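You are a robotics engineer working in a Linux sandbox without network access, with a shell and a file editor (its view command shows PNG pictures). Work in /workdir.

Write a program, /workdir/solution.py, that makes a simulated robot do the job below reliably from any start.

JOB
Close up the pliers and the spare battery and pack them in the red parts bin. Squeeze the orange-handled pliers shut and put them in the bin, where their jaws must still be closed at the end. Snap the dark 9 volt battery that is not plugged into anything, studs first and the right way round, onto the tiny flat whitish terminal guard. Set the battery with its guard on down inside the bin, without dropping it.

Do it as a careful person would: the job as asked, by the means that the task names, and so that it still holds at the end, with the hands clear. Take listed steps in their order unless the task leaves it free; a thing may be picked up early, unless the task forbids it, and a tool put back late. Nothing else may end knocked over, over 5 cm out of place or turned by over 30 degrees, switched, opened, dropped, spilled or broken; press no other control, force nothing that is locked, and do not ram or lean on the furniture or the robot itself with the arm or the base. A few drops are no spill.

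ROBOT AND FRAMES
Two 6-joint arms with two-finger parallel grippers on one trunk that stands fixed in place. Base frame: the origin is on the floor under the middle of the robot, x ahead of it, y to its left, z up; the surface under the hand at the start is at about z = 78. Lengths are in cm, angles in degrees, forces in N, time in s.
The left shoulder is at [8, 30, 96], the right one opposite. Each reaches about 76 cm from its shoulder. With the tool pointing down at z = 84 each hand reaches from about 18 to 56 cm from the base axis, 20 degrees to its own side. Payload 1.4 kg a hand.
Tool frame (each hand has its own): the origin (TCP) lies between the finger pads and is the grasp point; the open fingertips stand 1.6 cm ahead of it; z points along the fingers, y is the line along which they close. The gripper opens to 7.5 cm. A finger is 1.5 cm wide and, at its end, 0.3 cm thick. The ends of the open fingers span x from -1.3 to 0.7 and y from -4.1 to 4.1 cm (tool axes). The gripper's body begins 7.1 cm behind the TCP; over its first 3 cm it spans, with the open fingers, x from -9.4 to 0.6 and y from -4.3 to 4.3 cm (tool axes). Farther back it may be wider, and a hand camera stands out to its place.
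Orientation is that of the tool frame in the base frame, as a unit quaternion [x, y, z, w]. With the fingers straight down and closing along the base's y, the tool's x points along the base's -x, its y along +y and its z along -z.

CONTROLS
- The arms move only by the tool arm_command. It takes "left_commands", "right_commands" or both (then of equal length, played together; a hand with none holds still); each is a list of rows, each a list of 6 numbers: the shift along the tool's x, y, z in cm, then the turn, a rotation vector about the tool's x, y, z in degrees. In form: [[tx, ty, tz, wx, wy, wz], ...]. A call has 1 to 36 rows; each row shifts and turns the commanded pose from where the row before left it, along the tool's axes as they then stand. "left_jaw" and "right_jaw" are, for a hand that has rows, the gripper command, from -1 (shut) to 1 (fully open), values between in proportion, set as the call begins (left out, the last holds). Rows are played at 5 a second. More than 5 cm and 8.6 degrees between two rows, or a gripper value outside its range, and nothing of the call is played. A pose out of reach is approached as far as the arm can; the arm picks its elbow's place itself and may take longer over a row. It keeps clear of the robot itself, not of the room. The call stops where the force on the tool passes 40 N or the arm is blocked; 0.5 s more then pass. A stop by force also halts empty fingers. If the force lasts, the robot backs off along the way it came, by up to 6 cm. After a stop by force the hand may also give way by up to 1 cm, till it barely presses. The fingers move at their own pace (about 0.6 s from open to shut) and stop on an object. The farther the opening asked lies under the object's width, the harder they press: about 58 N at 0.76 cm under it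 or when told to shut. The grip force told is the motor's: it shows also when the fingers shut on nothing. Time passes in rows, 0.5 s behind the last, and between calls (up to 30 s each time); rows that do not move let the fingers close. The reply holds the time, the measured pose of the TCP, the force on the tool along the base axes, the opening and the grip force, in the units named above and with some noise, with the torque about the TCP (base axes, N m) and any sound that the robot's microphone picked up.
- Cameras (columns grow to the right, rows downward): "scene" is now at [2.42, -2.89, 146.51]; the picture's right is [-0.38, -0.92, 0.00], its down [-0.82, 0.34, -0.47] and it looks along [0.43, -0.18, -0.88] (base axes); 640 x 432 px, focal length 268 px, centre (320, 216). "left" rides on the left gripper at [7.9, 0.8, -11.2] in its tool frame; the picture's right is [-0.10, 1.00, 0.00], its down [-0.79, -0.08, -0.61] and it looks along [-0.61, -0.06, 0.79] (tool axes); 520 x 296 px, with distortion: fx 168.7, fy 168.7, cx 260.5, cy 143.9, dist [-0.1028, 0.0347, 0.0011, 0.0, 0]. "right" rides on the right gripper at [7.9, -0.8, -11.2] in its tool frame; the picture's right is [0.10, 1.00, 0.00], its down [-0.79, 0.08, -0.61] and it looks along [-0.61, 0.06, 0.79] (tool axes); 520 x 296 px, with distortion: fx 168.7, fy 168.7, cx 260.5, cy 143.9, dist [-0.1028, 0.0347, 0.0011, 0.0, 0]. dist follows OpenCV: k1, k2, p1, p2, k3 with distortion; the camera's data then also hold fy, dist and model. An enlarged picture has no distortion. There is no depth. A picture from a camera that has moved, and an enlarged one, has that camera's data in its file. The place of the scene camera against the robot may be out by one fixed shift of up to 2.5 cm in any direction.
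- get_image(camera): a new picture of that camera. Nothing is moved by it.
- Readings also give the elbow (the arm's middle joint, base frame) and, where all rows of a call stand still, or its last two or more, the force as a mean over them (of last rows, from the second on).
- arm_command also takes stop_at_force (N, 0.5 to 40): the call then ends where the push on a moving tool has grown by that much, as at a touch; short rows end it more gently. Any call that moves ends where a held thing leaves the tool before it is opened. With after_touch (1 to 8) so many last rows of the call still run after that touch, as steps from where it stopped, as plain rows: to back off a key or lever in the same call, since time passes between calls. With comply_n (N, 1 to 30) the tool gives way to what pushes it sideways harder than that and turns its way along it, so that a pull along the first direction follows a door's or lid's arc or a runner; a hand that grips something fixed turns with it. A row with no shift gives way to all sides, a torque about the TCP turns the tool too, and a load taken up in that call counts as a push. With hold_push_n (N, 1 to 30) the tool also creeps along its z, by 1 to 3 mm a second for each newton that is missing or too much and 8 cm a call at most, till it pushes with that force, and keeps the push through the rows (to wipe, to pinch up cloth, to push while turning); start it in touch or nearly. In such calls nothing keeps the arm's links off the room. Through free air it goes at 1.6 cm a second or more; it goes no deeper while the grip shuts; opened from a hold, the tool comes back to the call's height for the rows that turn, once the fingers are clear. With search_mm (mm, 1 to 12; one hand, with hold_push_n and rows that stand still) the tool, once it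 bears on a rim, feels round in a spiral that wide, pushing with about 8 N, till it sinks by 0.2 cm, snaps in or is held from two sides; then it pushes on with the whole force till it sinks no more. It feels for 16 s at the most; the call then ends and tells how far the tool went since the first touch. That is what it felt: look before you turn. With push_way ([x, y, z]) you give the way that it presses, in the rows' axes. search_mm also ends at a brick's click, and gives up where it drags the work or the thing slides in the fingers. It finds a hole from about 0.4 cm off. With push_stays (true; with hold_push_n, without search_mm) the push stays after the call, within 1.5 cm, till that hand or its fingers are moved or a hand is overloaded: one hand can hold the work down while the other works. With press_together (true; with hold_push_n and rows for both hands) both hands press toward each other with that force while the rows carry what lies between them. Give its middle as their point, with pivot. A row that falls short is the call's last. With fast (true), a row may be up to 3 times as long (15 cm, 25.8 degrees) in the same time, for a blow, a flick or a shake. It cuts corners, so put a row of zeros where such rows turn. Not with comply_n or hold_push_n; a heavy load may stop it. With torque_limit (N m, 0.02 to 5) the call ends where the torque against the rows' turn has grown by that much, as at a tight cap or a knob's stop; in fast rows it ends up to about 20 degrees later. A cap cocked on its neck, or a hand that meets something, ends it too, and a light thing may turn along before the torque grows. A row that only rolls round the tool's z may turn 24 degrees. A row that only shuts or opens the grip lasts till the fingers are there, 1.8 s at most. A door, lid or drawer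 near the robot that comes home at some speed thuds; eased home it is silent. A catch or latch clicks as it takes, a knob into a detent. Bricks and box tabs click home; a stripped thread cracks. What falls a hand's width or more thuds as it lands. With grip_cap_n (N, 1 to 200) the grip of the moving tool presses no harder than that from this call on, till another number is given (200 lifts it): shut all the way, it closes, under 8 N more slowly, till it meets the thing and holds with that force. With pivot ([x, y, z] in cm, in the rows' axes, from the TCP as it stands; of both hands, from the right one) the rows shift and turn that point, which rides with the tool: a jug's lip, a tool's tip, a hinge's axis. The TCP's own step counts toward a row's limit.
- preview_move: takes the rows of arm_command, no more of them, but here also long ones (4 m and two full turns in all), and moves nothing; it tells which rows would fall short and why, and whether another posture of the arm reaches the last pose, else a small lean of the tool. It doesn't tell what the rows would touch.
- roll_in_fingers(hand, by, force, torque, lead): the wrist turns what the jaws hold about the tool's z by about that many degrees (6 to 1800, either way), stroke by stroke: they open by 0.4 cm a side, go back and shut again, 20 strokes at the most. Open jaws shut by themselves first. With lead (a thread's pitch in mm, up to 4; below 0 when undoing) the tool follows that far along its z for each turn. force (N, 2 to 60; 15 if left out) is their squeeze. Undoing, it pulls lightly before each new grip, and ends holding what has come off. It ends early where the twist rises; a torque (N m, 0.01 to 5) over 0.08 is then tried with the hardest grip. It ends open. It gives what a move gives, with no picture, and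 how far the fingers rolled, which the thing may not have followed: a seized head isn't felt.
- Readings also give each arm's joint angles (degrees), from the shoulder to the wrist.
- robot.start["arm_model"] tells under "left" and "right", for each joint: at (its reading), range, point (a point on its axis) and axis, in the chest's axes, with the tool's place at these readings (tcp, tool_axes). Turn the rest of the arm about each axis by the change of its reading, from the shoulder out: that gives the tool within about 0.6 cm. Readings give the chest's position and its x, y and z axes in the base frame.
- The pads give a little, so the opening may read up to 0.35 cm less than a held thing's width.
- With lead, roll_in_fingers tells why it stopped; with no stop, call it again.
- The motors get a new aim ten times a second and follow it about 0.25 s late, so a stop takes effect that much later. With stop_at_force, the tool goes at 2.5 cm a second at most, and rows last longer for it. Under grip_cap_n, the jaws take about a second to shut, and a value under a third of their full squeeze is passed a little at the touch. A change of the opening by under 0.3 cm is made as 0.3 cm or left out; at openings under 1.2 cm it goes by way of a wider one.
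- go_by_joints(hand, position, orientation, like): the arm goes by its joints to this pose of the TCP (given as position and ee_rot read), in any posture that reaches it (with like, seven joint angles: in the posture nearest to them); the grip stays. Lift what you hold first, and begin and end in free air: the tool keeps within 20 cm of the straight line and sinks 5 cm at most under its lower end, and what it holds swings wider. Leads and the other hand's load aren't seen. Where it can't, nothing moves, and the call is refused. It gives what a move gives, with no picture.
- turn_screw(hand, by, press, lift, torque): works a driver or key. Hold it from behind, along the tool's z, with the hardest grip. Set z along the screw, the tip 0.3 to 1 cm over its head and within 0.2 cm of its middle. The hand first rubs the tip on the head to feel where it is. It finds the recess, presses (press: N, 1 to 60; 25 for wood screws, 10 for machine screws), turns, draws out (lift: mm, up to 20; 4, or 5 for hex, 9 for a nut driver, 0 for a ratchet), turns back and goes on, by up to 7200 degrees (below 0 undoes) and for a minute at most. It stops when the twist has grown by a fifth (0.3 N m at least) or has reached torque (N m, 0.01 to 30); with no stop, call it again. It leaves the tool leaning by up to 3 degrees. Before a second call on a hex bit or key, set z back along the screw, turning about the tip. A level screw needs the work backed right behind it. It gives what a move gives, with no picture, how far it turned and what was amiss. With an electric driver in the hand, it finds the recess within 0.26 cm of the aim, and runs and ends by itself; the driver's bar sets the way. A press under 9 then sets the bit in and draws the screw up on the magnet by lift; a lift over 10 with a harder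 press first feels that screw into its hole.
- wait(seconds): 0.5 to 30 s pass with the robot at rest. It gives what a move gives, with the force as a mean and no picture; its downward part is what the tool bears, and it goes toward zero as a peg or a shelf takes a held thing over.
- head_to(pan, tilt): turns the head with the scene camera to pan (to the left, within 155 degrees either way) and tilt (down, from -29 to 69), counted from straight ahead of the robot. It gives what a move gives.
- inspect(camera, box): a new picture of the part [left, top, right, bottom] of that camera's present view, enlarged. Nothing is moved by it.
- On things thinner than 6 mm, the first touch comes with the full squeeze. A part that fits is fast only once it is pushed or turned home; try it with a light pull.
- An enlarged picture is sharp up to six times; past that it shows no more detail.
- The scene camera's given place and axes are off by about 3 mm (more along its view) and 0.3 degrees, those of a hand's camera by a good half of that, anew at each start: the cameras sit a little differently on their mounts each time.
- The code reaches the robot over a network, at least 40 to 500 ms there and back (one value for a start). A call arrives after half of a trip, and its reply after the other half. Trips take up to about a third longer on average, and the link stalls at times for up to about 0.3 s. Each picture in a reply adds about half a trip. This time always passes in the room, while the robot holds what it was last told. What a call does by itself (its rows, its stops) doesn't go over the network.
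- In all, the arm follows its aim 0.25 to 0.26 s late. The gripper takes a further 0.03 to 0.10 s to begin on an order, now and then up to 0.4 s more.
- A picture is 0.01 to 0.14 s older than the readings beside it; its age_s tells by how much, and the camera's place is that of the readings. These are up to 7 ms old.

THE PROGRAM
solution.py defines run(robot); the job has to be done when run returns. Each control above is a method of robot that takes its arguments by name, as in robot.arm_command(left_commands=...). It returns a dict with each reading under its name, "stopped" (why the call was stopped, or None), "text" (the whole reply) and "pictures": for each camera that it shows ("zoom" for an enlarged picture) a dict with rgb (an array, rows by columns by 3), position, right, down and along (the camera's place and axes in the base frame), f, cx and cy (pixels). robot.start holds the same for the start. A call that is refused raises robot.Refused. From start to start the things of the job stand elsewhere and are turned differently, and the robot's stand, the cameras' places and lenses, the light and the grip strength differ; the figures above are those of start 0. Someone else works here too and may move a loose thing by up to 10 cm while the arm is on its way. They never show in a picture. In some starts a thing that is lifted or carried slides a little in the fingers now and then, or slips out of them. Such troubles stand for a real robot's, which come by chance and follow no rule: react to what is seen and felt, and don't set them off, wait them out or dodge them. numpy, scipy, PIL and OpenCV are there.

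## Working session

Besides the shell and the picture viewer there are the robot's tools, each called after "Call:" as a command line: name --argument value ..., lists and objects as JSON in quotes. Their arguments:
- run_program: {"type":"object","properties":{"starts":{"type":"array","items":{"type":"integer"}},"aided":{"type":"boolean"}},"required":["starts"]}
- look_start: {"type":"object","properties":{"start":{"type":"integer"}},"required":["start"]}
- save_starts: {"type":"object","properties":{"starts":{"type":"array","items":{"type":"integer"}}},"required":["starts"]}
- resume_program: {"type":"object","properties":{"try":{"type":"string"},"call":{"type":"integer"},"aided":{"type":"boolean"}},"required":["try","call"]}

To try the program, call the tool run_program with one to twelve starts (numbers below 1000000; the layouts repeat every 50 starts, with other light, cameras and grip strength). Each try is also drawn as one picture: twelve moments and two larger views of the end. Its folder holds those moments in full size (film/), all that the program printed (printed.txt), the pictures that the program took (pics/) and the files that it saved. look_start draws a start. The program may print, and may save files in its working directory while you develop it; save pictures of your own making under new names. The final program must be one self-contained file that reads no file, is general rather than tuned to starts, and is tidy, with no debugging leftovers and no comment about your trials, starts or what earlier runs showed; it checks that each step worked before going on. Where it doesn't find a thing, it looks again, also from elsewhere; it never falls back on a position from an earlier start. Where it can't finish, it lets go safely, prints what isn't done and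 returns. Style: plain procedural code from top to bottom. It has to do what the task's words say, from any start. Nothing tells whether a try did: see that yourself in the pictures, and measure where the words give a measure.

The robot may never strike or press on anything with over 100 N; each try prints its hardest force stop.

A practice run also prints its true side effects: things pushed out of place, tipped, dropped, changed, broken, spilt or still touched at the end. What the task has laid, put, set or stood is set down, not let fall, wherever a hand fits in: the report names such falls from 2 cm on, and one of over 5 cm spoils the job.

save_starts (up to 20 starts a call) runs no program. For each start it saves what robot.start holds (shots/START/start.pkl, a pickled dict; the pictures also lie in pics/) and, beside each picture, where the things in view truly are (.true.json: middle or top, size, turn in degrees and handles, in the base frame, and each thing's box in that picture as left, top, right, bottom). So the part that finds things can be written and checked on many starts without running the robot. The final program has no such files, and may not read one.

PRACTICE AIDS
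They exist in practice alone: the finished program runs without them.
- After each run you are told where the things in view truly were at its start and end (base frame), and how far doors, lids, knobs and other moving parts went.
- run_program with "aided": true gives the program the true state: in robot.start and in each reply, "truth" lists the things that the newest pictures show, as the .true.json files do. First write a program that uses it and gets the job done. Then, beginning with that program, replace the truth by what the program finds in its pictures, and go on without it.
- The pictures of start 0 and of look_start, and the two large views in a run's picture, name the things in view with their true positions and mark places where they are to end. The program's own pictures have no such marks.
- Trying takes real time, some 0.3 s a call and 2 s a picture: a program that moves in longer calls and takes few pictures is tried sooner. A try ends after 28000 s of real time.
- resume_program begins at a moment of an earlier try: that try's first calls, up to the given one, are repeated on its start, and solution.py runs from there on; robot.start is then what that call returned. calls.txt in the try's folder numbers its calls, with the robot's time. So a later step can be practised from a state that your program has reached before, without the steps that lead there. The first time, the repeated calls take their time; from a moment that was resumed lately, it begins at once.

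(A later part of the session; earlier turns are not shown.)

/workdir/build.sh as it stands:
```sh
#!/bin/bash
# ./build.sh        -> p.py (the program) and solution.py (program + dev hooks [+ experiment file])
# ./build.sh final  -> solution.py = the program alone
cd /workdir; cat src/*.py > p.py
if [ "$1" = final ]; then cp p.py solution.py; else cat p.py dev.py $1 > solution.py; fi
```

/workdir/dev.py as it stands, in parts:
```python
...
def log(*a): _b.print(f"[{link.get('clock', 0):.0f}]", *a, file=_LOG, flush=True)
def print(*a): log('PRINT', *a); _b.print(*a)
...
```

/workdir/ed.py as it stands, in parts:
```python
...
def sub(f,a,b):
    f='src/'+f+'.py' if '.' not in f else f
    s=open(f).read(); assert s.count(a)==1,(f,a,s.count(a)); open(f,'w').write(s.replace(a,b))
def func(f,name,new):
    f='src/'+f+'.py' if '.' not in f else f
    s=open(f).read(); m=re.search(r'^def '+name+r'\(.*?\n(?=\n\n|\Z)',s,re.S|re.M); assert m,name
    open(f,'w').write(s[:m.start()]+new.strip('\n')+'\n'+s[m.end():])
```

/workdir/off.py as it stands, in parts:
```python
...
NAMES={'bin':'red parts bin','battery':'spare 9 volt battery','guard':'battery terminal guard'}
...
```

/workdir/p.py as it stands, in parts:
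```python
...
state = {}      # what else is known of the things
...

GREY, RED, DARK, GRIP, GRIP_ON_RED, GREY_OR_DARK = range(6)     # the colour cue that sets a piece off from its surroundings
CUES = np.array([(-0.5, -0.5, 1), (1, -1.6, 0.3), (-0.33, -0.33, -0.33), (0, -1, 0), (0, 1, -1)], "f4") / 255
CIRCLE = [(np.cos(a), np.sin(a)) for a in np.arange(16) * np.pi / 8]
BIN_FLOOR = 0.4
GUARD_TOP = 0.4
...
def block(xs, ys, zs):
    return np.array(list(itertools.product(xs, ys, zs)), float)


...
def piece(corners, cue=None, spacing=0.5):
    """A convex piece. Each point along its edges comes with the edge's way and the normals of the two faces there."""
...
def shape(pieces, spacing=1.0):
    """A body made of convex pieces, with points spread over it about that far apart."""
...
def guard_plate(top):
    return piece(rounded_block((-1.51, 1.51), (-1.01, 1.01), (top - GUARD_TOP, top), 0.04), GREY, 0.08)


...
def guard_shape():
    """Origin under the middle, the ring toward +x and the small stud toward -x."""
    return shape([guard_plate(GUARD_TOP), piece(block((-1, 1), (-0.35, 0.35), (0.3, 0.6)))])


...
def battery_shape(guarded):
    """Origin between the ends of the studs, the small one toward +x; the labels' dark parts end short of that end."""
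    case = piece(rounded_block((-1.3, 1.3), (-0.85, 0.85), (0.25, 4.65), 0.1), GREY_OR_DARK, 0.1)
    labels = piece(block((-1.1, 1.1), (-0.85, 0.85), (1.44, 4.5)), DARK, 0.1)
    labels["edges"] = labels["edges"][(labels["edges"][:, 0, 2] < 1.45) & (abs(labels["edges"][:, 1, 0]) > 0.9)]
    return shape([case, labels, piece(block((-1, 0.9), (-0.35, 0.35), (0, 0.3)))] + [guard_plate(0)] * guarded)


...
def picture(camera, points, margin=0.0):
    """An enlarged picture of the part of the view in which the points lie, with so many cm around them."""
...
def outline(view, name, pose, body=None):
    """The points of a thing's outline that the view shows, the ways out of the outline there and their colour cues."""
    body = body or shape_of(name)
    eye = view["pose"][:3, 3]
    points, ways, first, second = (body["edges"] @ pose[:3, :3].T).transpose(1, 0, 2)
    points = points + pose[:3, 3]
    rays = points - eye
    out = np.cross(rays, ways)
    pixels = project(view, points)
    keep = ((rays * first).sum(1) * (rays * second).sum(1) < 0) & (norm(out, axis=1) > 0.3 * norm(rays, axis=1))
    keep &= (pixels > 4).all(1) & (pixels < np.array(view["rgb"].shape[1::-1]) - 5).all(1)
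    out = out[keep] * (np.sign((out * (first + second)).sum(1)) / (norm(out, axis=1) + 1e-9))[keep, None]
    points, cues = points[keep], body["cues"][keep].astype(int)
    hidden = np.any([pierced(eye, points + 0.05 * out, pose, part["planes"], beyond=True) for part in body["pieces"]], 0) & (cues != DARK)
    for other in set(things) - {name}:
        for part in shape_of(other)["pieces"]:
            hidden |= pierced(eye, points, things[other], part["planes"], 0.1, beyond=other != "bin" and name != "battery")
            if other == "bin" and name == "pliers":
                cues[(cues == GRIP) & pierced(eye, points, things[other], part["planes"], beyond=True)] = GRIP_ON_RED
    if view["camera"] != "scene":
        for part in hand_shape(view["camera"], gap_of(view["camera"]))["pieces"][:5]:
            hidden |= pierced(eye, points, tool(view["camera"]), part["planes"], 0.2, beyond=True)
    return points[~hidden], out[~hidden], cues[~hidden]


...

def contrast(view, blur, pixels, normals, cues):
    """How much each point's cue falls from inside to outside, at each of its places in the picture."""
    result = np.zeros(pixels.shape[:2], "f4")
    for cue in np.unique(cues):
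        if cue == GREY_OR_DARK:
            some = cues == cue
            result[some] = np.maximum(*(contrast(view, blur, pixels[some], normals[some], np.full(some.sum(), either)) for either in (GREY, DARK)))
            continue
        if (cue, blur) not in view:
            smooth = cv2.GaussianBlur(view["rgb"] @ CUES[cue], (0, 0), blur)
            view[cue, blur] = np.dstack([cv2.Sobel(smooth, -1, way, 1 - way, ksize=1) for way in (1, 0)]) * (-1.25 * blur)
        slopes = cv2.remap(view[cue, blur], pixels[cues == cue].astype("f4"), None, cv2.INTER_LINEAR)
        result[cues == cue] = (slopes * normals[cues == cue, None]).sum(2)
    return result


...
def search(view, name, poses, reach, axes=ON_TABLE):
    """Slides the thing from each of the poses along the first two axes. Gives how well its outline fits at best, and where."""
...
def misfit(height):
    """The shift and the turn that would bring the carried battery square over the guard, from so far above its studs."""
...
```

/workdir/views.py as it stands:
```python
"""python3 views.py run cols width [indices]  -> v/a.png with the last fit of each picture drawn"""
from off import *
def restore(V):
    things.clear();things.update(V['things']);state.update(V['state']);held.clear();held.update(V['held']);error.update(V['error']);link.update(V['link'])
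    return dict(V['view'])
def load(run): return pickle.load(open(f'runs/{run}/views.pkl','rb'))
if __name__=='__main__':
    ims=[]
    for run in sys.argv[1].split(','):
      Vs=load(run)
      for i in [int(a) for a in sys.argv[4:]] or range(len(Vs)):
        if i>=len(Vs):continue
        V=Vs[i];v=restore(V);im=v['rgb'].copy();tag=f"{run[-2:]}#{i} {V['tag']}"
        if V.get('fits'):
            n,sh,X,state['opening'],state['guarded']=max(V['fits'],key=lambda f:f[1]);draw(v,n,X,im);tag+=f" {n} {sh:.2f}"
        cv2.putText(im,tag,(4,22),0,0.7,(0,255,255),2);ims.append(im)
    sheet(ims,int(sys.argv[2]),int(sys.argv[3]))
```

```bash
cd /workdir && cp -r src bak/src_c4 && cat ed.py && python3 - <<'E'
from ed import *
sub('a_shapes','''GREY, RED, DARK, GRIP, GRIP_ON_RED, GREY_OR_DARK = range(6)     # the colour cue that sets a piece off from its surroundings
CUES = np.array([(-0.5, -0.5, 1), (1, -1.6, 0.3), (-0.33, -0.33, -0.33), (0, -1, 0), (0, 1, -1)], "f4") / 255
''','''GREYER, DARKER, BRIGHTER = (-0.5, -0.5, 1), (-0.33, -0.33, -0.33), (0.33, 0.33, 0.33)
GREY, RED, CASE, GRIP, GRIP_ON_RED, LABEL, CREASE = range(7)    # kinds of edge; the last two lie inside a thing's outline
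CUES = {GREY: [GREYER], RED: [(1, -1.6, 0.3)], CASE: [GREYER, DARKER], GRIP: [(0.26, -1.3, 1.04)],
        GRIP_ON_RED: [GREYER, (-0.4, 2, -1.6)], LABEL: [DARKER], CREASE: [DARKER, BRIGHTER]}    # mixes of colour that show them
''')
sub('a_shapes','GREY_OR_DARK, 0.1)','CASE, 0.1)')
sub('a_shapes','(1.44, 4.5)), DARK, 0.1)','(1.44, 4.5)), LABEL, 0.1)')
sub('a_shapes','''    return shape([guard_plate(GUARD_TOP), piece(block((-1, 1), (-0.35, 0.35), (0.3, 0.6)))])''','''    top = piece(block((-1.49, 1.49), (-0.99, 0.99), (GUARD_TOP - 0.02, GUARD_TOP - 0.01)), CREASE, 0.16)
    return shape([guard_plate(GUARD_TOP), top, piece(block((-1, 1), (-0.35, 0.35), (0.3, 0.6)))])''')
sub('c_sight','& (cues != DARK)','& (cues < LABEL)')
func('c_sight','contrast','''def contrast(view, blur, pixels, normals, cues):
    """How much each point's cue falls from inside to outside, at each of its places in the picture."""
    result = np.full(pixels.shape[:2], -1, "f4")
    for cue in np.unique(cues):
        some = cues == cue
        for mix in CUES[cue]:
            if (mix, blur) not in view:
                smooth = cv2.GaussianBlur(view["rgb"] @ np.float32(mix), (0, 0), blur)
                view[mix, blur] = np.dstack([cv2.Sobel(smooth, -1, way, 1 - way, ksize=1) for way in (1, 0)]) * (-1.25 * blur / 255)
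            slopes = cv2.remap(view[mix, blur], pixels[some].astype("f4"), None, cv2.INTER_LINEAR)
            result[some] = np.maximum(result[some], (slopes * normals[some, None]).sum(2))
    return result
''')
E
./build.sh; cat > t35.py <<'E'
"""misfit on stored views against the truth"""
from views import *
import glob,re
np.set_printoptions(precision=2)
try: items=pickle.load(open('/tmp/mf.pkl','rb'))
except FileNotFoundError:
    items=[]
    for r in sorted(glob.glob('runs/02[0-9]_*')):
        try: Vs=load(r[5:])
        except Exception: continue
        last=None
        for l in open(r+'/log.txt'):
            m=re.search(r'fit #(\d+) ',l)
            if m: last=int(m[1])
            m=re.search(r'misfit -> h (-?[\d.]+) off \[ *(\S+) +(\S+?) *\]',l)
            if m and last is not None and float(m[1])<1.3: items.append((r[5:],last,Vs[last],float(m[1]),np.array([float(m[2]),float(m[3])])))
    pickle.dump(items,open('/tmp/mf.pkl','wb'))
E0=[];E1=[]
for run,i,V,h,old in items:
    v=restore(V);p.picture_of=lambda *a:v;state.setdefault('face',1)
    b,g=V['T'][NAMES['battery']],V['T'][NAMES['guard']]
    if b['tilt']>2 or g['tilt']>1: continue
    true=np.array(g['centre'][:2])-b['centre'][:2]
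    if abs(true).max()>0.7: continue
    try: new=misfit(h)[0][:2]
    except Trouble: print(run,i,'trouble');continue
    E0.append(old-true);E1.append(new-true)
    if norm(new-old)>0.1 or norm(new-true)>0.25: print(run,i,h,'true',true,'old',old,'new',new)
for E in (E0,E1): print(len(E),np.percentile(norm(E,axis=1),(50,75,90,97,100)))
E
python3 t35.py
```

```text
import re
def sub(f,a,b):
    f='src/'+f+'.py' if '.' not in f else f
    s=open(f).read(); assert s.count(a)==1,(f,a,s.count(a)); open(f,'w').write(s.replace(a,b))
def func(f,name,new):
    f='src/'+f+'.py' if '.' not in f else f
    s=open(f).read(); m=re.search(r'^def '+name+r'\(.*?\n(?=\n\n|\Z)',s,re.S|re.M); assert m,name
    open(f,'w').write(s[:m.start()]+new.strip('\n')+'\n'+s[m.end():])
021_start0 18 1.24 true [-0.5  0. ] old [-0.43  0.24] new [-0.43  0.26]
021_start3 29 0.92 true [0. 0.] old [-0.24 -0.22] new [-0.24 -0.21]
021_start3 30 0.56 true [ 0.2 -0.2] old [ 0.01 -0.44] new [ 0.02 -0.44]
021_start3 31 0.92 true [ 0.2 -0.2] old [ 0.02 -0.45] new [ 0.03 -0.45]
021_start3 36 0.25 true [-0.5  0.5] old [-0.84  0.28] new [-0.85  0.29]
021_start3 37 1.04 true [-0.5  0.4] old [-0.63  0.16] new [-0.62  0.17]
021_start3 38 0.86 true [-0.5  0.4] old [-0.71  0.13] new [-0.72  0.15]
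021_start3 39 0.74 true [-0.3  0.2] old [-0.52 -0.  ] new [-0.53  0.01]
021_start3 41 0.31 true [0. 0.] old [-0.12 -0.3 ] new [-0.23 -0.23]
021_start3 43 0.8 true [0. 0.] old [-0.1  -0.25] new [-0.19 -0.19]
021_start3 44 1.01 true [-0.2  0.2] old [-0.46  0.02] new [-0.46  0.03]
021_start3 45 0.52 true [ 0.2 -0.3] old [ 0.04 -0.58] new [ 0.05 -0.57]
021_start3 46 1.18 true [-0.1  0.2] old [-0.39  0.01] new [-0.4   0.03]
021_start3 48 0.3 true [0.1 0. ] old [-0.07 -0.28] new [-0.05 -0.28]
021_start3 49 0.94 true [-0.3  0.3] old [-0.53  0.14] new [-0.53  0.15]
021_start3 50 0.53 true [0.1 0. ] old [-0.17 -0.18] new [-0.18 -0.16]
021_start6 23 0.4 true [0.  0.1] old [ 0.16 -0.33] new [ 0.16 -0.31]
021_start6 24 0.84 true [0.1 0.1] old [ 0.28 -0.58] new [ 0.28 -0.56]
021_start6 25 0.77 true [0.  0.1] old [ 0.25 -0.53] new [ 0.26 -0.52]
021_start6 26 0.76 true [0.1 0. ] old [ 0.25 -0.54] new [ 0.25 -0.52]
021_start6 27 0.9 true [0.1 0. ] old [ 0.28 -0.62] new [ 0.29 -0.6 ]
021_start6 28 0.72 true [0. 0.] old [ 0.23 -0.52] new [ 0.23 -0.5 ]
022_start22 49 0.29 true [-0.1 -0.2] old [-0.25 -0.29] new [-0.43 -0.58]
022_start22 50 0.0 true [-0.1 -0.2] old [-0.09 -0.11] new [-0.2  -0.29]
022_start22 55 0.0 true [-0.1  0.1] old [-0.06  0.32] new [-0.17  0.15]
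022_start22 57 0.06 true [ 0.2 -0.5] old [ 0.14 -0.52] new [ 0.04 -0.7 ]
022_start22 60 0.0 true [ 0.2 -0.3] old [ 0.24 -0.24] new [ 0.13 -0.42]
022_start22 99 0.88 true [-0.1 -0.1] old [0.14 0.35] new [0.14 0.35]
022_start22 100 0.72 true [-0.1 -0.4] old [0.06 0.08] new [0.06 0.08]
022_start22 101 0.92 true [-0.2 -0.5] old [-0.05  0.02] new [-0.15 -0.17]
022_start22 102 0.0 true [-0.4 -0.4] old [-0.3  -0.21] new [-0.41 -0.4 ]
022_start22 103 trouble
022_start22 104 0.0 true [ 0.1 -0.2] old [ 0.16 -0.16] new [ 0.05 -0.34]
022_start22 105 trouble
022_start22 108 1.24 true [0. 0.] old [0.23 0.45] new [0.23 0.45]
022_start22 110 1.03 true [-0.2  0.1] old [-0.02  0.54] new [-0.02  0.54]
022_start22 111 trouble
022_start22 112 1.2 true [-0.1 -0.2] old [0.13 0.3 ] new [0.03 0.12]
022_start22 119 0.76 true [0.1 0.1] old [0.07 0.1 ] new [-0.01 -0.09]
022_start22 121 0.7 true [0.1 0. ] old [ 0.1  -0.01] new [ 0.02 -0.21]
022_start22 124 -0.17 true [0.3 0. ] old [0.31 0.02] new [ 0.2  -0.22]
022_start22 126 0.51 true [-0.1  0.2] old [-0.14  0.17] new [-0.23 -0.02]
022_start22 127 0.35 true [-0.1  0.1] old [-0.1   0.13] new [-0.2  -0.06]
022_start22 128 0.0 true [ 0.  -0.1] old [0.03 0.17] new [-0.05 -0.04]
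022_start22 129 0.08 true [-0.2  0.1] old [-0.22 -0.02] new [-0.3  -0.23]
022_start22 130 0.13 true [-0.1  0. ] old [-0.1  -0.07] new [-0.17 -0.28]
022_start22 131 0.0 true [-0.1  0.1] old [-0.15  0.28] new [-0.22  0.06]
022_start22 132 -0.39 true [ 0.1 -0.2] old [ 0.12 -0.25] new [ 0.06 -0.49]
022_start22 133 -0.02 true [ 0.  -0.3] old [ 0.03 -0.35] new [-0.04 -0.57]
022_start22 134 0.0 true [ 0.1 -0.3] old [ 0.13 -0.19] new [ 0.06 -0.35]
027_start14 121 0.96 true [0.  0.2] old [0.05 0.34] new [-0.06  0.13]
027_start14 122 0.43 true [-0.3 -0.1] old [-0.22 -0.  ] new [-0.33 -0.21]
027_start14 123 0.3 true [-0.3 -0.1] old [-0.28  0.04] new [-0.39 -0.17]
027_start14 124 0.4 true [-0.2  0. ] old [-0.12  0.15] new [-0.23 -0.06]
027_start14 125 0.34 true [-0.2 -0.1] old [-0.11  0.03] new [-0.22 -0.18]
027_start14 126 0.42 true [-0.3 -0.1] old [-0.29  0.06] new [-0.4  -0.15]
027_start14 136 0.0 true [-0.3  0.1] old [-0.2   0.16] new [-0.31 -0.06]
027_start14 141 1.09 true [ 0.1 -0.3] old [ 0.19 -0.11] new [ 0.09 -0.3 ]
027_start14 143 0.33 true [-0.1  0.1] old [-0.04  0.31] new [-0.16  0.1 ]
027_start14 146 0.35 true [-0.1  0. ] old [-0.05  0.22] new [-0.16  0.01]
027_start14 151 0.0 true [0.1 0. ] old [0.14 0.24] new [ 0.02 -0.01]
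232 [0.1  0.17 0.3  0.51 0.7 ]
232 [0.1  0.17 0.3  0.5  0.69]
```

```bash
cd /workdir && wc -l src/*.py && cat src/a_shapes.py src/b_plan.py
```

```text
  243 src/a_shapes.py
  312 src/b_plan.py
  269 src/c_sight.py
  178 src/d_motion.py
  125 src/e_look.py
  229 src/f_job.py
 1356 total
"""Squeezes the pliers shut and packs them in the red bin, then snaps the spare battery onto its guard and packs it too.

Poses are 4 x 4 matrices in cm. The things are found by fitting their outlines to the pictures. The hands do not lie
quite where their readings say, so before each close move a hand's own camera is used to set its readings right.
"""
import functools
import itertools

import cv2
import numpy as np
from numpy.linalg import inv, norm
from scipy.spatial import ConvexHull
from scipy.spatial.transform import Rotation

TABLE = 78.0
FULL_GAP = 7.5
SIDE = {"left": 1, "right": -1}

link = {}       # the robot and its newest readings
cameras = {}    # for each camera: its whole view; for a hand's camera, as seen from the tool
error = {}      # for each hand: the shift and turn from its reading to where it is seen to be
wanted = {}     # for each hand: the reading that it was last sent to
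aim = {}        # for each hand: the pose that its motors are told, which its soft joints stay short of
things = {}     # for each thing: its pose
state = {}      # what else is known of the things
held = {}       # the thing that is carried: its name, the hand, its pose in the tool frame and the fingers' gap
dice = np.random.default_rng(0)


class Trouble(Exception):
    """A step did not work."""


# ---------------------------------------------------------------- poses

def turn(axes, degrees):
    return Rotation.from_euler(axes, degrees, degrees=True).as_matrix()


def rotation(vector):
    return Rotation.from_rotvec(vector, degrees=True).as_matrix()


def rotation_vector(axes):
    return Rotation.from_matrix(axes).as_rotvec(degrees=True)


def frame(place=(0, 0, 0), axes=np.eye(3)):
    place, axes = np.asarray(place, float), np.asarray(axes)
    pose = np.zeros(np.broadcast_shapes(place.shape[:-1], axes.shape[:-2]) + (4, 4))
    pose[..., :3, :3], pose[..., :3, 3], pose[..., 3, 3] = axes, place, 1
    return pose


def apply(pose, points):
    points = np.asarray(points, float)
    if points.ndim == 1:
        return pose[..., :3, :3] @ points + pose[..., :3, 3]
    return points @ np.swapaxes(pose[..., :3, :3], -1, -2) + pose[..., None, :3, 3]


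def moved(pose, shift):
    return frame(pose[..., :3, 3] + shift, pose[..., :3, :3])


def raised(pose, height):
    return moved(pose, np.multiply.outer(height, (0, 0, 1)))


def turned(pose, axes, about):
    return frame(about - axes @ about, axes) @ pose


def squared(pose, way, about):
    """The pose, turned till the nearest of its axes lies along the way."""
    shares = way @ pose[:3, :3]
    nearest = abs(shares).argmax()
    return turned(pose, Rotation.align_vectors(way, pose[:3, nearest] * np.sign(shares[nearest]))[0].as_matrix(), about)


def difference(pose, other):
    """The shift and the rotation vector that lead from one pose to the other."""
    return other[..., :3, 3] - pose[..., :3, 3], rotation_vector(other[..., :3, :3] @ inv(pose[..., :3, :3]))


def between(pose, other, share):
    shift, angle = difference(pose, other)
    return frame(pose[:3, 3] + np.multiply.outer(share, shift), rotation(np.multiply.outer(share, angle)) @ pose[:3, :3])


def pointing(yaw, pitch=0.0):
    """Tool axes with the fingers down, the hand's camera looking toward yaw, the fingers swung that way by pitch."""
    return turn("z", yaw) @ np.diag([-1.0, 1, -1]) @ turn("y", -pitch)


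# ---------------------------------------------------------------- shapes

GREYER, DARKER, BRIGHTER = (-0.5, -0.5, 1), (-0.33, -0.33, -0.33), (0.33, 0.33, 0.33)
GREY, RED, CASE, GRIP, GRIP_ON_RED, LABEL, CREASE = range(7)    # kinds of edge; the last two lie inside a thing's outline
CUES = {GREY: [GREYER], RED: [(1, -1.6, 0.3)], CASE: [GREYER, DARKER], GRIP: [(0.26, -1.3, 1.04)],
        GRIP_ON_RED: [GREYER, (-0.4, 2, -1.6)], LABEL: [DARKER], CREASE: [DARKER, BRIGHTER]}    # mixes of colour that show them
CIRCLE = [(np.cos(a), np.sin(a)) for a in np.arange(16) * np.pi / 8]
BIN_FLOOR = 0.4
GUARD_TOP = 0.4
STUDS_MEET = 0.6        # the battery's height over the table when its studs bear on the guard's
PLIERS_OPEN = 30


def block(xs, ys, zs):
    return np.array(list(itertools.product(xs, ys, zs)), float)


def rounded_block(xs, ys, zs, radius):
    corners = block(xs, ys, zs)
    signs = np.sign(corners - corners.mean(0))
    ways = block((0, 1), (0, 1), (0, 1))[1:]
    ways /= norm(ways, axis=1)[:, None]
    return (corners[:, None] + signs[:, None] * (ways - 1) * radius).reshape(-1, 3)


def disc(x, y, radius, zs):
    return np.array([(x + radius * c, y + radius * s, z) for c, s in CIRCLE for z in zs])


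def piece(corners, cue=None, spacing=0.5):
    """A convex piece. Each point along its edges comes with the edge's way and the normals of the two faces there."""
    hull = ConvexHull(corners)
    normals, edges = hull.equations[:, :3], []
    for k, face in enumerate(hull.simplices):
        for i, other in enumerate(hull.neighbors[k]):
            if k < other and normals[k] @ normals[other] < 0.9999:
                a, b = corners[np.delete(face, i)]
                count = round(norm(b - a) / spacing)
                edges += [(a + (b - a) * (j + 0.5) / count, (b - a) / norm(b - a), normals[k], normals[other]) for j in range(count)]
    return {"corners": corners[hull.vertices], "planes": np.unique(hull.equations.round(5), axis=0),
            "edges": np.reshape(edges, (-1, 4, 3)), "cue": cue}


def shape(pieces, spacing=1.0):
    """A body made of convex pieces, with points spread over it about that far apart."""
    points = np.vstack([part["corners"] for part in pieces] + [part["edges"][:, 0] for part in pieces])
    outermost = (points @ block(*[(-1, 0, 1)] * 3).T).argmax(0)
    points = points[np.union1d(outermost, np.unique(np.round(points / spacing * 2), axis=0, return_index=True)[1])]
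    drawn = [part for part in pieces if part["cue"] is not None] or pieces
    return {"pieces": pieces, "points": points, "middle": (points.min(0) + points.max(0)) / 2, "size": norm(np.ptp(points, axis=0)),
            "edges": np.vstack([part["edges"] for part in drawn]),
            "cues": np.concatenate([[part["cue"]] * len(part["edges"]) for part in drawn])}


@functools.cache
def pliers_shape(opening, face):
    """Origin under the pivot, x toward the jaws. The curved handle lies toward +y, or with face -1 toward -y."""
    curved = [(-0.6, 1.3, 2.5), (-1.7, 0.35, 3.35), (-2.8, 0.35, 3.42), (-4.6, 1.2, 3.48), (-7, 1.52, 3.92), (-10, 1.72, 4.18),
              (-12, 1.75, 3.92), (-13.3, 1.65, 3.5), (-14.05, 1.9, 3.0), (-14.35, 2.3, 2.55)]
    straight = [(-1.6, 1.1, 2.3), (-2, 0.65, 2.9), (-3.2, 0.27, 3.24), (-5.3, 0.58, 2.67), (-11.5, 0.27, 2.6), (-13.5, 0.42, 2.44),
                (-14.7, 0.65, 2.2), (-15.2, 1.0, 1.85), (-15.4, 1.3, 1.55)]
    jaw = np.array([(x, y, z) for x, y in [(0.5, -1.55), (2, -1.5), (4, -1.15), (5.95, -0.5), (5.95, 0), (0.5, 0)] for z in (0.45, 1.35)])
    pieces = [piece(disc(0, 0, 1.25, (0.3, 1.5)))]
    for sections, side in ((curved, face), (straight, -face)):
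        rings = [[(x, (inner + outer + (outer - inner) * c) / 2, 0.9 + min(0.4 * (outer - inner), 0.9) * s) for c, s in CIRCLE]
                 for x, inner, outer in sections]
        half = [(np.array(a + b), GRIP) for a, b in zip(rings, rings[1:])] + [(jaw, GREY), (block((-1.7, 0.2), (0, 1.6), (0.6, 1.2)), None)]
        pieces += [piece(corners * [1, side, 1] @ turn("z", side * opening / 2), cue, 0.4) for corners, cue in half]
    return shape(pieces, 2.0)


@functools.cache
def bin_shape():
    """Origin under the middle, the low front wall toward -y."""
    pieces = []
    for xs, ys, height in (((-1, -0.96), (-1, 1), 12.5), ((0.96, 1), (-1, 1), 12.5), ((-1, 1), (0.96, 1), 12.5),
                           ((-1, 1), (-1, -0.97), 6.15), ((-1, 1), (-1, 1), BIN_FLOOR)):
        corners = block(xs, ys, (0, height))
        corners[:, :2] *= [7.0, 11.3] + corners[:, 2:] * 0.036
        pieces.append(piece(corners, RED, 0.4))
    return shape(pieces)


def guard_plate(top):
    return piece(rounded_block((-1.51, 1.51), (-1.01, 1.01), (top - GUARD_TOP, top), 0.04), GREY, 0.08)


@functools.cache
def guard_shape():
    """Origin under the middle, the ring toward +x and the small stud toward -x."""
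    top = piece(block((-1.49, 1.49), (-0.99, 0.99), (GUARD_TOP - 0.02, GUARD_TOP - 0.01)), CREASE, 0.16)
    return shape([guard_plate(GUARD_TOP), top, piece(block((-1, 1), (-0.35, 0.35), (0.3, 0.6)))])


@functools.cache
def battery_shape(guarded):
    """Origin between the ends of the studs, the small one toward +x; the labels' dark parts end short of that end."""
    case = piece(rounded_block((-1.3, 1.3), (-0.85, 0.85), (0.25, 4.65), 0.1), CASE, 0.1)
    labels = piece(block((-1.1, 1.1), (-0.85, 0.85), (1.44, 4.5)), LABEL, 0.1)
    labels["edges"] = labels["edges"][(labels["edges"][:, 0, 2] < 1.45) & (abs(labels["edges"][:, 1, 0]) > 0.9)]
    return shape([case, labels, piece(block((-1, 0.9), (-0.35, 0.35), (0, 0.3)))] + [guard_plate(0)] * guarded)


def shape_of(name):
    if name == "pliers":
        return pliers_shape(state["opening"], state["face"])
    if name == "battery":
        return battery_shape(state["guarded"])
    return bin_shape() if name == "bin" else guard_shape()


def hand_shape(hand, gap):
    return gripper_shape(SIDE[hand], round(gap * 5) / 5)


@functools.cache
def gripper_shape(side, gap):
    """In the tool frame: the fingers, the gripper's body, the wrist, the camera and its stalk."""
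    tip = block((-0.8, 0.6), (0, 0.3), (1.6,))
    middle = np.array([(0.7, 0, -1.5), (-3.4, 0, -1.5), (-3.4, 0.6, -1.5), (0.7, 0.9, -1.5)])
    root = block((-9.5, 0.8), (0, 2.3), (-5.3, -7.1))
    parts = [(np.vstack(pair) + [0, gap / 2, 0]) * [1, way, 1] for pair in ((tip, middle), (middle, root)) for way in (1, -1)]
    parts += [block((-9.6, 0.8), (-4.3, 4.3), (-8.5, -5.8)), block((-9.4, -7), (-1.5, 1.5), (-11.3, -8.5)),
              disc(-4.4, 0, 3, (-8.5, -21))[np.arange(32) % 4 < 2],
              block((-1.1, 1.1), (-1.1, 1.1), (-1.1, 1.1)) @ turn("y", 38) + [8.7, 0.85 * side, -12.0],
              np.vstack([block((x,), (y - 0.4, y + 0.4), (-12.3, -11.4)) for x, y in ((-1.5, 0), (7.5, 0.8 * side))])]
    return shape([piece(corners, spacing=1.0) for corners in parts])


def middle_of(name, pose):
    return apply(pose, shape_of(name)["middle"])


def lowest(poses, points):
    return (poses[..., 2, :3] @ points.T).min(-1) + poses[..., 2, 3]


def resting(name, poses, floor=TABLE):
    return raised(poses, floor - lowest(poses, shape_of(name)["points"]))


def in_bin(name, pose):
    return name != "bin" and "bin" in things and (abs(apply(inv(things["bin"]), middle_of(name, pose))[:2]) < (7, 11.3)).all()


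def levelled(name, pose):
    """The nearest pose in which the thing rests on one of its sides."""
    return resting(name, squared(pose, (0, 0, 1), middle_of(name, pose)), TABLE + BIN_FLOOR * in_bin(name, pose))


# ---------------------------------------------------------------- the arms

UPPER_ARM, FOREARM, ELBOW_STRAIGHT, WRIST, HAND, OFFSET = 26.4, 25.23, 13.76, 7.4, 16.63, 4.4
LEAST_BEND = 14     # degrees; a straighter arm cannot be steered finely
TRUNK = 12          # cm ahead of the shoulders that the wrist has to stay
LEVEL_TOOL = np.array([[0, 0, 1.0], [0, 1, 0], [-1, 0, 0]])


def shoulder(hand):
    return np.array([6.0, 30 * SIDE[hand], 96])


def as_seen(hand, pose):
    shift, axes = error[hand]
    return frame(pose[..., :3, 3] + shift, axes @ pose[..., :3, :3])


def as_read(hand, pose):
    shift, axes = error[hand]
    return frame(pose[..., :3, 3] - shift, axes.T @ pose[..., :3, :3])


def reading(hand):
    return frame(link[hand + "_position"], Rotation.from_quat(link[hand + "_ee_rot"]).as_matrix())


def tool(hand):
    return as_seen(hand, reading(hand))


def gap_of(hand):
    return link[hand + "_finger_gap"]


def joints(hand, poses):
    """The six joint angles that come nearest to tool poses, and how many degrees they keep from the arm's limits."""
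    poses = as_read(hand, poses.reshape(-1, 4, 4))
    wrist = apply(poses, (-OFFSET, 0, -HAND)) - shoulder(hand)
    swing = np.degrees(np.arctan2(wrist[:, 1], wrist[:, 0]))
    axes = turn("z", -swing[:, None]) @ poses[:, :3, :3]
    dip, slant = np.arctan2(-axes[:, 2, 2], axes[:, 0, 2]), np.arcsin(np.clip(axes[:, 1, 2], -1, 1))
    out = np.hypot(wrist[:, 0], wrist[:, 1]) - 2 - WRIST * np.cos(dip)
    up = wrist[:, 2] + WRIST * np.sin(dip)
    span = np.hypot(out, up)
    bend = np.arccos(np.clip((span ** 2 - UPPER_ARM ** 2 - FOREARM ** 2) / (2 * UPPER_ARM * FOREARM), -1, np.cos(np.radians(LEAST_BEND))))
    lean = 90 - np.degrees(np.arctan2(up, out) + np.arctan2(FOREARM * np.sin(bend), UPPER_ARM + FOREARM * np.cos(bend)))
    elbow = np.degrees(bend) + ELBOW_STRAIGHT
    dip, slant = np.degrees(dip), np.degrees(slant)
    rest = np.swapaxes(turn("YZ", np.c_[dip, slant]) @ LEVEL_TOOL, 1, 2) @ axes
    q = np.c_[swing, lean, elbow, dip - lean - elbow + 90, slant, np.degrees(np.arctan2(rest[:, 1, 0], rest[:, 0, 0]))]
    slack = [(UPPER_ARM + FOREARM - span) * 6, (wrist[:, 0] - TRUNK) * 4, lean + 40, 165 - elbow,
             88 - abs(q[:, 3]), 80 - abs(slant), 118 - abs(q[:, 5])]
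    return q, np.min(slack, axis=0)


def tool_poses(hand, q):
    """The tool poses for rows of joint angles."""
    swing, lean, elbow, flex, slant, roll = q.reshape(-1, 6).T
    dip = lean + elbow - 90 + flex
    falls = np.radians([lean - 90, lean + elbow - 90 - ELBOW_STRAIGHT, dip])
    lengths = np.array([UPPER_ARM, FOREARM, WRIST])
    out, up = 2 + lengths @ np.cos(falls), -lengths @ np.sin(falls)
    wrist = shoulder(hand) + np.c_[out * np.cos(np.radians(swing)), out * np.sin(np.radians(swing)), up]
    axes = turn("ZYZ", np.c_[swing, dip, slant]) @ LEVEL_TOOL @ turn("z", roll[:, None])
    return as_seen(hand, frame(wrist + axes @ [OFFSET, 0, HAND], axes))


def parked(hand):
    """Out of the head's view and the other arm's way, with the hand's camera toward the middle of the table."""
    return as_seen(hand, frame((36, 38 * SIDE[hand], 99), pointing(-45 * SIDE[hand], 35)))


def other_hand(hand):
    return "left" if hand == "right" else "right"


# ---------------------------------------------------------------- room to move

AMPLE = 3.0         # cm of room that are as good as any more
HOVER = 4.0         # cm above its goal from which a hand goes straight down
PLAY_TO_GRIP, PLAY_TO_LEAVE = 1.6, 0.7      # cm by which the fingers stand wider than the thing
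BIN_WALLS = [((-7.5, -11.75, 0), (-6.9, 11.75, 12.5)), ((6.9, -11.75, 0), (7.5, 11.75, 12.5)),
             ((-7.5, 11.3, 0), (7.5, 11.75, 12.5)), ((-7.5, 10.4, 10.5), (7.5, 11.75, 12.5)),
             ((-7.5, -11.75, 0), (7.5, -10.75, 6.2))]


def boxes_of(name, pose):
    """Boxes (pose, low corner, high corner) that enclose a thing."""
    if name == "bin":
        return [(pose, low, high) for low, high in BIN_WALLS]
    if name == "pliers":
        boxes = []
        for side, length, width in ((state["face"], 14.4, 4.2), (-state["face"], 15.4, 3.0)):
            half = pose @ frame(axes=turn("z", -side * state["opening"] / 2))
            for corners in (block((-length, -0.5), (0, side * width), (0, 1.8)), block((-0.5, 6), (0, -side * 1.6), (0, 1.4))):
                boxes.append((half, corners.min(0), corners.max(0)))
        return boxes
    return [(pose, shape_of(name)["points"].min(0), shape_of(name)["points"].max(0))]


def obstacles(hand, *left_out):
    boxes = [box for name, pose in things.items() if name not in left_out for box in boxes_of(name, pose)]
    return boxes + [(parked(other_hand(hand)), (-13, -8, -35), (12, 8, 3))]


def distance(poses, points, boxes):
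    """For each pose, how near the points that ride with it come to the boxes."""
    poses = poses.reshape(-1, 4, 4)
    near = np.full(len(poses), 2 * AMPLE)
    points = np.vstack([points.T, np.ones(len(points))]).astype("f4")
    bounds = block(*zip(points[:3].min(1), points[:3].max(1)))
    for pose, low, high in boxes:
        local = inv(moved(pose, pose[:3, :3] @ np.add(low, high) / 2)) @ poses
        half = (np.subtract(high, low) / 2).astype("f4")
        around = apply(local, bounds)
        close = np.flatnonzero((np.maximum(around.min(1), -around.max(1)) - half).max(1) < near)
        for some in np.array_split(close, len(close) // 100 + 1):
            out = abs(local[some, :3].astype("f4") @ points) - half[:, None]
            gaps = np.sqrt((np.maximum(out, 0) ** 2).sum(1)) + np.minimum(out.max(1), 0)
            near[some] = np.minimum(near[some], gaps.min(1))
    return near


def slack_as_room(slack):
    return (slack - 1) / 4


def room_to_work(hand, poses, gap, boxes, seeing):
    """The room that the hand has at these poses and above them; only its fingertips may come near the table.

    Where it has to see what it does, the line from its camera to its fingertips needs room too.
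    """
    points = hand_shape(hand, gap)["points"]
    poses = np.concatenate([poses, raised(poses, HOVER / 2)])
    room = np.minimum(lowest(poses, points[points[:, 2] < -3]) - TABLE, slack_as_room(joints(hand, poses)[1]))
    room[room > -2] = np.minimum(room[room > -2], distance(poses[room > -2], points, boxes))
    if seeing:
        room[room > -2] = np.minimum(room[room > -2], 2 * distance(poses[room > -2], np.linspace((8, 0, -11), (0, 0, 1), 25), boxes))
    return np.minimum(room.reshape(2, -1).min(0), AMPLE)


def room_to_pass(hand, poses):
    """The room that the hand and its load have at these poses."""
    points = hand_shape(hand, gap_of(hand))["points"]
    if held:
        points = np.vstack([points, apply(held["pose"], shape_of(held["name"])["points"])])
    return np.minimum(distance(poses, points, obstacles(hand, held.get("name"))), lowest(poses, points) - TABLE + 0.5)


def route(hand, goal):
    """A way for the hand: even moves of the joints through two turning points, which are shifted till there is room."""
    ends = np.array([tool(hand), goal])
    first, last = joints(hand, ends)[0]
    stations = np.r_[np.linspace(0, 1, 8, endpoint=False), np.linspace(1, 2, 14, endpoint=False), np.linspace(2, 3, 9)]
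    tries = np.zeros((32, 2, 6))
    tries[:, :, 2] = list(itertools.product((0, 4, 8, 12), repeat=2)) * 2
    outward = ends[:, :3, 3] - shoulder(hand)
    tries[16:, :, 3:] = np.cross(outward / norm(outward, axis=1)[:, None], (0, 0, 1.5)) * tries[16:, :, 2:3]
    for spread in np.geomspace(3, 0.4, 14):
        offsets = tries.reshape(-1, 6)
        around = np.tile(ends, (len(tries), 1, 1))
        q, slack = joints(hand, frame(around[:, :3, 3] + offsets[:, :3], rotation(offsets[:, 3:]) @ around[:, :3, :3]))
        corners = np.concatenate([np.tile(first, (len(tries), 1, 1)), q.reshape(-1, 2, 6), np.tile(last, (len(tries), 1, 1))], 1)
        poses = tool_poses(hand, blend(stations) @ corners)
        room = np.c_[room_to_pass(hand, poses).reshape(len(tries), -1), slack_as_room(slack).reshape(-1, 2)]
        tight = np.exp(-2 * np.maximum(room, 0)) - 4 * np.minimum(room, 0)
        cost = tight[:, 1:].max(1) + 3 * tight.mean(1) + 0.001 * norm(tries * [1, 1, 1, 0.4, 0.4, 0.4], axis=2).sum(1)
        best = cost.argmin()
        way, least = corners[best], room[best, 2:].min()
        if least > AMPLE - 0.5:
            break
        changes = dice.normal(size=tries.shape) * (dice.random(tries.shape) < 0.3) * [1, 1, 1, 3, 3, 2] * spread
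        tries = tries[best] + changes * (np.arange(len(tries)) > 0)[:, None, None]
    return tool_poses(hand, blend(np.linspace(0, 3, 601)) @ way), least


def blend(stations):
    return np.maximum(1 - abs(stations[:, None] - np.arange(4)), 0)


# ---------------------------------------------------------------- where to grip and where to put

def grips_of(name):
    """Ways to grip a thing: the hand, the tool's pose in the thing's frame, the width between the fingers and a dislike."""
    if name == "jaws":
        holds = [((ahead, 0, 0.9), 0.8, yaw, 4.2, (4.2 - ahead) / 4) for ahead in (4.2, 3.2) for yaw in (0, 180)]
    elif name == "pliers":
        holds = [((-4, 0.1 * state["face"], 0.9), 0.9, yaw, 6.5, 0) for yaw in (0, 180)]
    elif name == "guard":
        holds = [((0, 0, 0.2), 1.4, yaw + skew, 2 + yaw % 180 / 90 + abs(skew) / 20, abs(skew) / 60)
                 for yaw in range(0, 360, 90) for skew in (-20, 0, 20)]
    else:
        holds = [((0, 0, 3.85), 0.85, yaw, 2.6 if yaw % 180 else 1.7, 0) for yaw in range(0, 360, 90)]
    pitches = (-40, *range(-20, 61, 10)) if name == "battery" else range(-20, 51, 10)
    return [(hand, frame(point - pointing(yaw, pitch) @ (-0.1, 0, depth), pointing(yaw, pitch)), width, dislike + abs(pitch - 15) / 200)
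            for hand in SIDE for point, depth, yaw, width, dislike in holds for pitch in pitches]


def present_grip():
    return [(held["hand"], inv(held["pose"]), held["gap"], 0)] if held else []


def on_floor(poses, floor=TABLE):
    """The tool poses, raised where the fingertips would lie under the floor."""
    return raised(poses, np.maximum(floor - lowest(poses, block((-0.8, 0.6), (0,), (1.6,))), 0))


def rooms(name, poses, grips, onto=None, play=PLAY_TO_GRIP):
    """The room for each grip (rows) with the thing at each of the poses (columns), and the fingers open by so much more.

    To set it onto another thing, the camera must see past it and the wrist must stand over it, which limits the pitch.
    A narrow grip is a last resort for that, since the camera cannot tell how the row of studs tilts in it.
    """
    boxes = {hand: obstacles(hand, name, onto) for hand in {grip[0] for grip in grips}}
    room = np.array([room_to_work(hand, on_floor(poses @ grip), min(width + play, FULL_GAP), boxes[hand], onto or play == PLAY_TO_GRIP)
                     for hand, grip, width, _ in grips])
    pitches = np.degrees(np.arcsin([[-grip[1][2, 0]] for grip in grips]))
    most = np.minimum((16 - abs(pitches - 17)) / 3, [[AMPLE if grip[2] > 2 else 0.3] for grip in grips])
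    return np.minimum(room, most) if onto else room


def goals_in_bin(name):
    """For each grip the best pose that is found for the thing on the bin's floor, and what the pose itself is worth.

    The pliers point toward the arm that will bring the battery, since there is room for that beside their jaws.
    """
    body, boxes, goals = shape_of(name), obstacles("left", name), []
    spread, steepest = ((2, 0.1, 6, 15, 2), 33) if name == "pliers" else ((3, 5, 60, 6, 6), 13)
    ways = (np.sign(things["bin"][0, 0] * (things["bin"][1, 3] - 6)) * 90,) if name == "pliers" else (-90, 90)
    for grip in grips_of(name) + present_grip():
        tries = dice.normal(size=(120, 5)) * spread + np.outer(dice.choice(ways, 120), (0, 0, 1, 0, 0))
        for shrink in np.geomspace(0.6, 0.1, 9):
            poses = frame(np.clip(tries[:, :3], (-5, -9, 0), (5, 9, 0)), turn("ZXY", tries[:, 2:])) @ frame(-body["middle"])
            poses = resting(name, things["bin"] @ poses, TABLE + BIN_FLOOR)
            tilt = norm(tries[:, 3:], axis=1)
            own = enough(distance(poses, body["points"], boxes) + 0.3) - 0.3 * (tilt / steepest) ** 2 - np.maximum(tilt - steepest, 0)
            worth = own + enough(rooms(name, poses, [grip], play=PLAY_TO_LEAVE)[0])
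            best = np.argsort(-worth)[:4]
            if worth[best[0]] < -60 * shrink:
                break
            tries = np.vstack([tries[best], np.repeat(tries[best], 12, axis=0) + dice.normal(size=(48, 5)) * spread * shrink])
        goals.append((poses[best[0]], own[best[0]]))
    return [np.array(column) for column in zip(*goals)]


def free_around(points):
    """How much free table there is around the places under the points."""
    cells = np.clip(np.round((points[..., :2] - GRID[0, 0, :2]) * 4).astype(int), 0, np.array(GRID.shape[:2]) - 1)
    return state["free"][cells[..., 0], cells[..., 1]]


def goals_on_table(name):
    """Poses for the thing on free table, and what they are worth."""
    places = GRID[::12, ::12][state["free"][::12, ::12] > 3.5]
    places = places[norm(places[:, :2] - (38, 0), axis=1).argsort()[:80]]
    turns = frame(axes=turn("z", np.arange(0, 360, 30.0)[:, None])) @ frame(-shape_of(name)["middle"])
    poses = resting(name, (frame(places)[:, None] @ turns).reshape(-1, 4, 4))
    poses = poses[free_around(apply(poses, shape_of(name)["points"])).min(1) > 1]
    poses = poses[distance(poses, shape_of(name)["points"], obstacles("left", name)) > 2]
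    return poses, -norm(middle_of(name, poses) - middle_of(name, things[name]), axis=1) / 200


def ease_of_snapping(poses):
    """What poses of the guard are worth for the battery to be set onto it, at best with the grip that picks it up."""
    grips = present_grip() if held.get("name") == "battery" else grips_of("battery")
    here = AMPLE if held.get("name") == "battery" else rooms("battery", things["battery"][None], grips)
    there = rooms("battery", raised(poses, STUDS_MEET), grips, "guard", PLAY_TO_LEAVE)
    return (enough(there) + np.maximum(enough(here), -0.6)).max(0)


def goals_for_guard(name):
    poses, nearness = goals_on_table(name)
    return poses, nearness + 2 * ease_of_snapping(poses) - np.maximum(6 - free_around(poses[:, :3, 3]), 0) / 20


def goals_on_guard(_):
    return raised(things["guard"], STUDS_MEET)[None], np.zeros(1)


def choose(name, goals, onto=None):
    """The hand, grip, width and pose for the next move of a thing toward one of the goals, and whether that ends there.

    Where no grip has room both here and at a goal, the move ends on the table, where the thing can be gripped anew.
    """
    poses, own = goals
    grips = grips_of(name)
    now = present_grip() or grips
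    dislikes, dislike_now = (np.array([grip[3:] for grip in some]) for some in (grips, now))
    here = np.full((1, 1), AMPLE) if held else rooms(name, things[name][None], grips)
    there = rooms(name, poses, now, onto, PLAY_TO_LEAVE)
    worth = enough(here) + enough(there) + own - dislike_now
    grip, goal = np.unravel_index(worth.argmax(), worth.shape)
    best, least, move = worth[grip, goal], min(here[grip, 0], there[grip, goal]), (*now[grip][:3], poses[goal], True)
    stops, nearness = goals_on_table(name)
    if least < 1.5 and len(stops):
        at_stop = rooms(name, stops, grips)
        at_goal = rooms(name, poses, grips, onto, PLAY_TO_LEAVE) if held else there
        onward = (enough(at_stop) + (enough(at_goal) + own).max(1)[:, None] - dislikes).max(0)
        worth = enough(here) + enough(rooms(name, stops, now) if held else at_stop) - dislike_now + onward + nearness - (0.6 if held else 0.25)
        grip, stop = np.unravel_index(worth.argmax(), worth.shape)
        if worth[grip, stop] > best:
            best, move = worth[grip, stop], (*now[grip][:3], stops[stop], False)
    if best < enough(-0.4):
        raise Trouble(f"no hand has room to move the {name}")
    return move


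def enough(room):
    """What so much room is worth: the first centimetre counts most."""
    return -1.5 * np.exp(-np.maximum(room, 0)) + 9 * np.minimum(room, 0)
```

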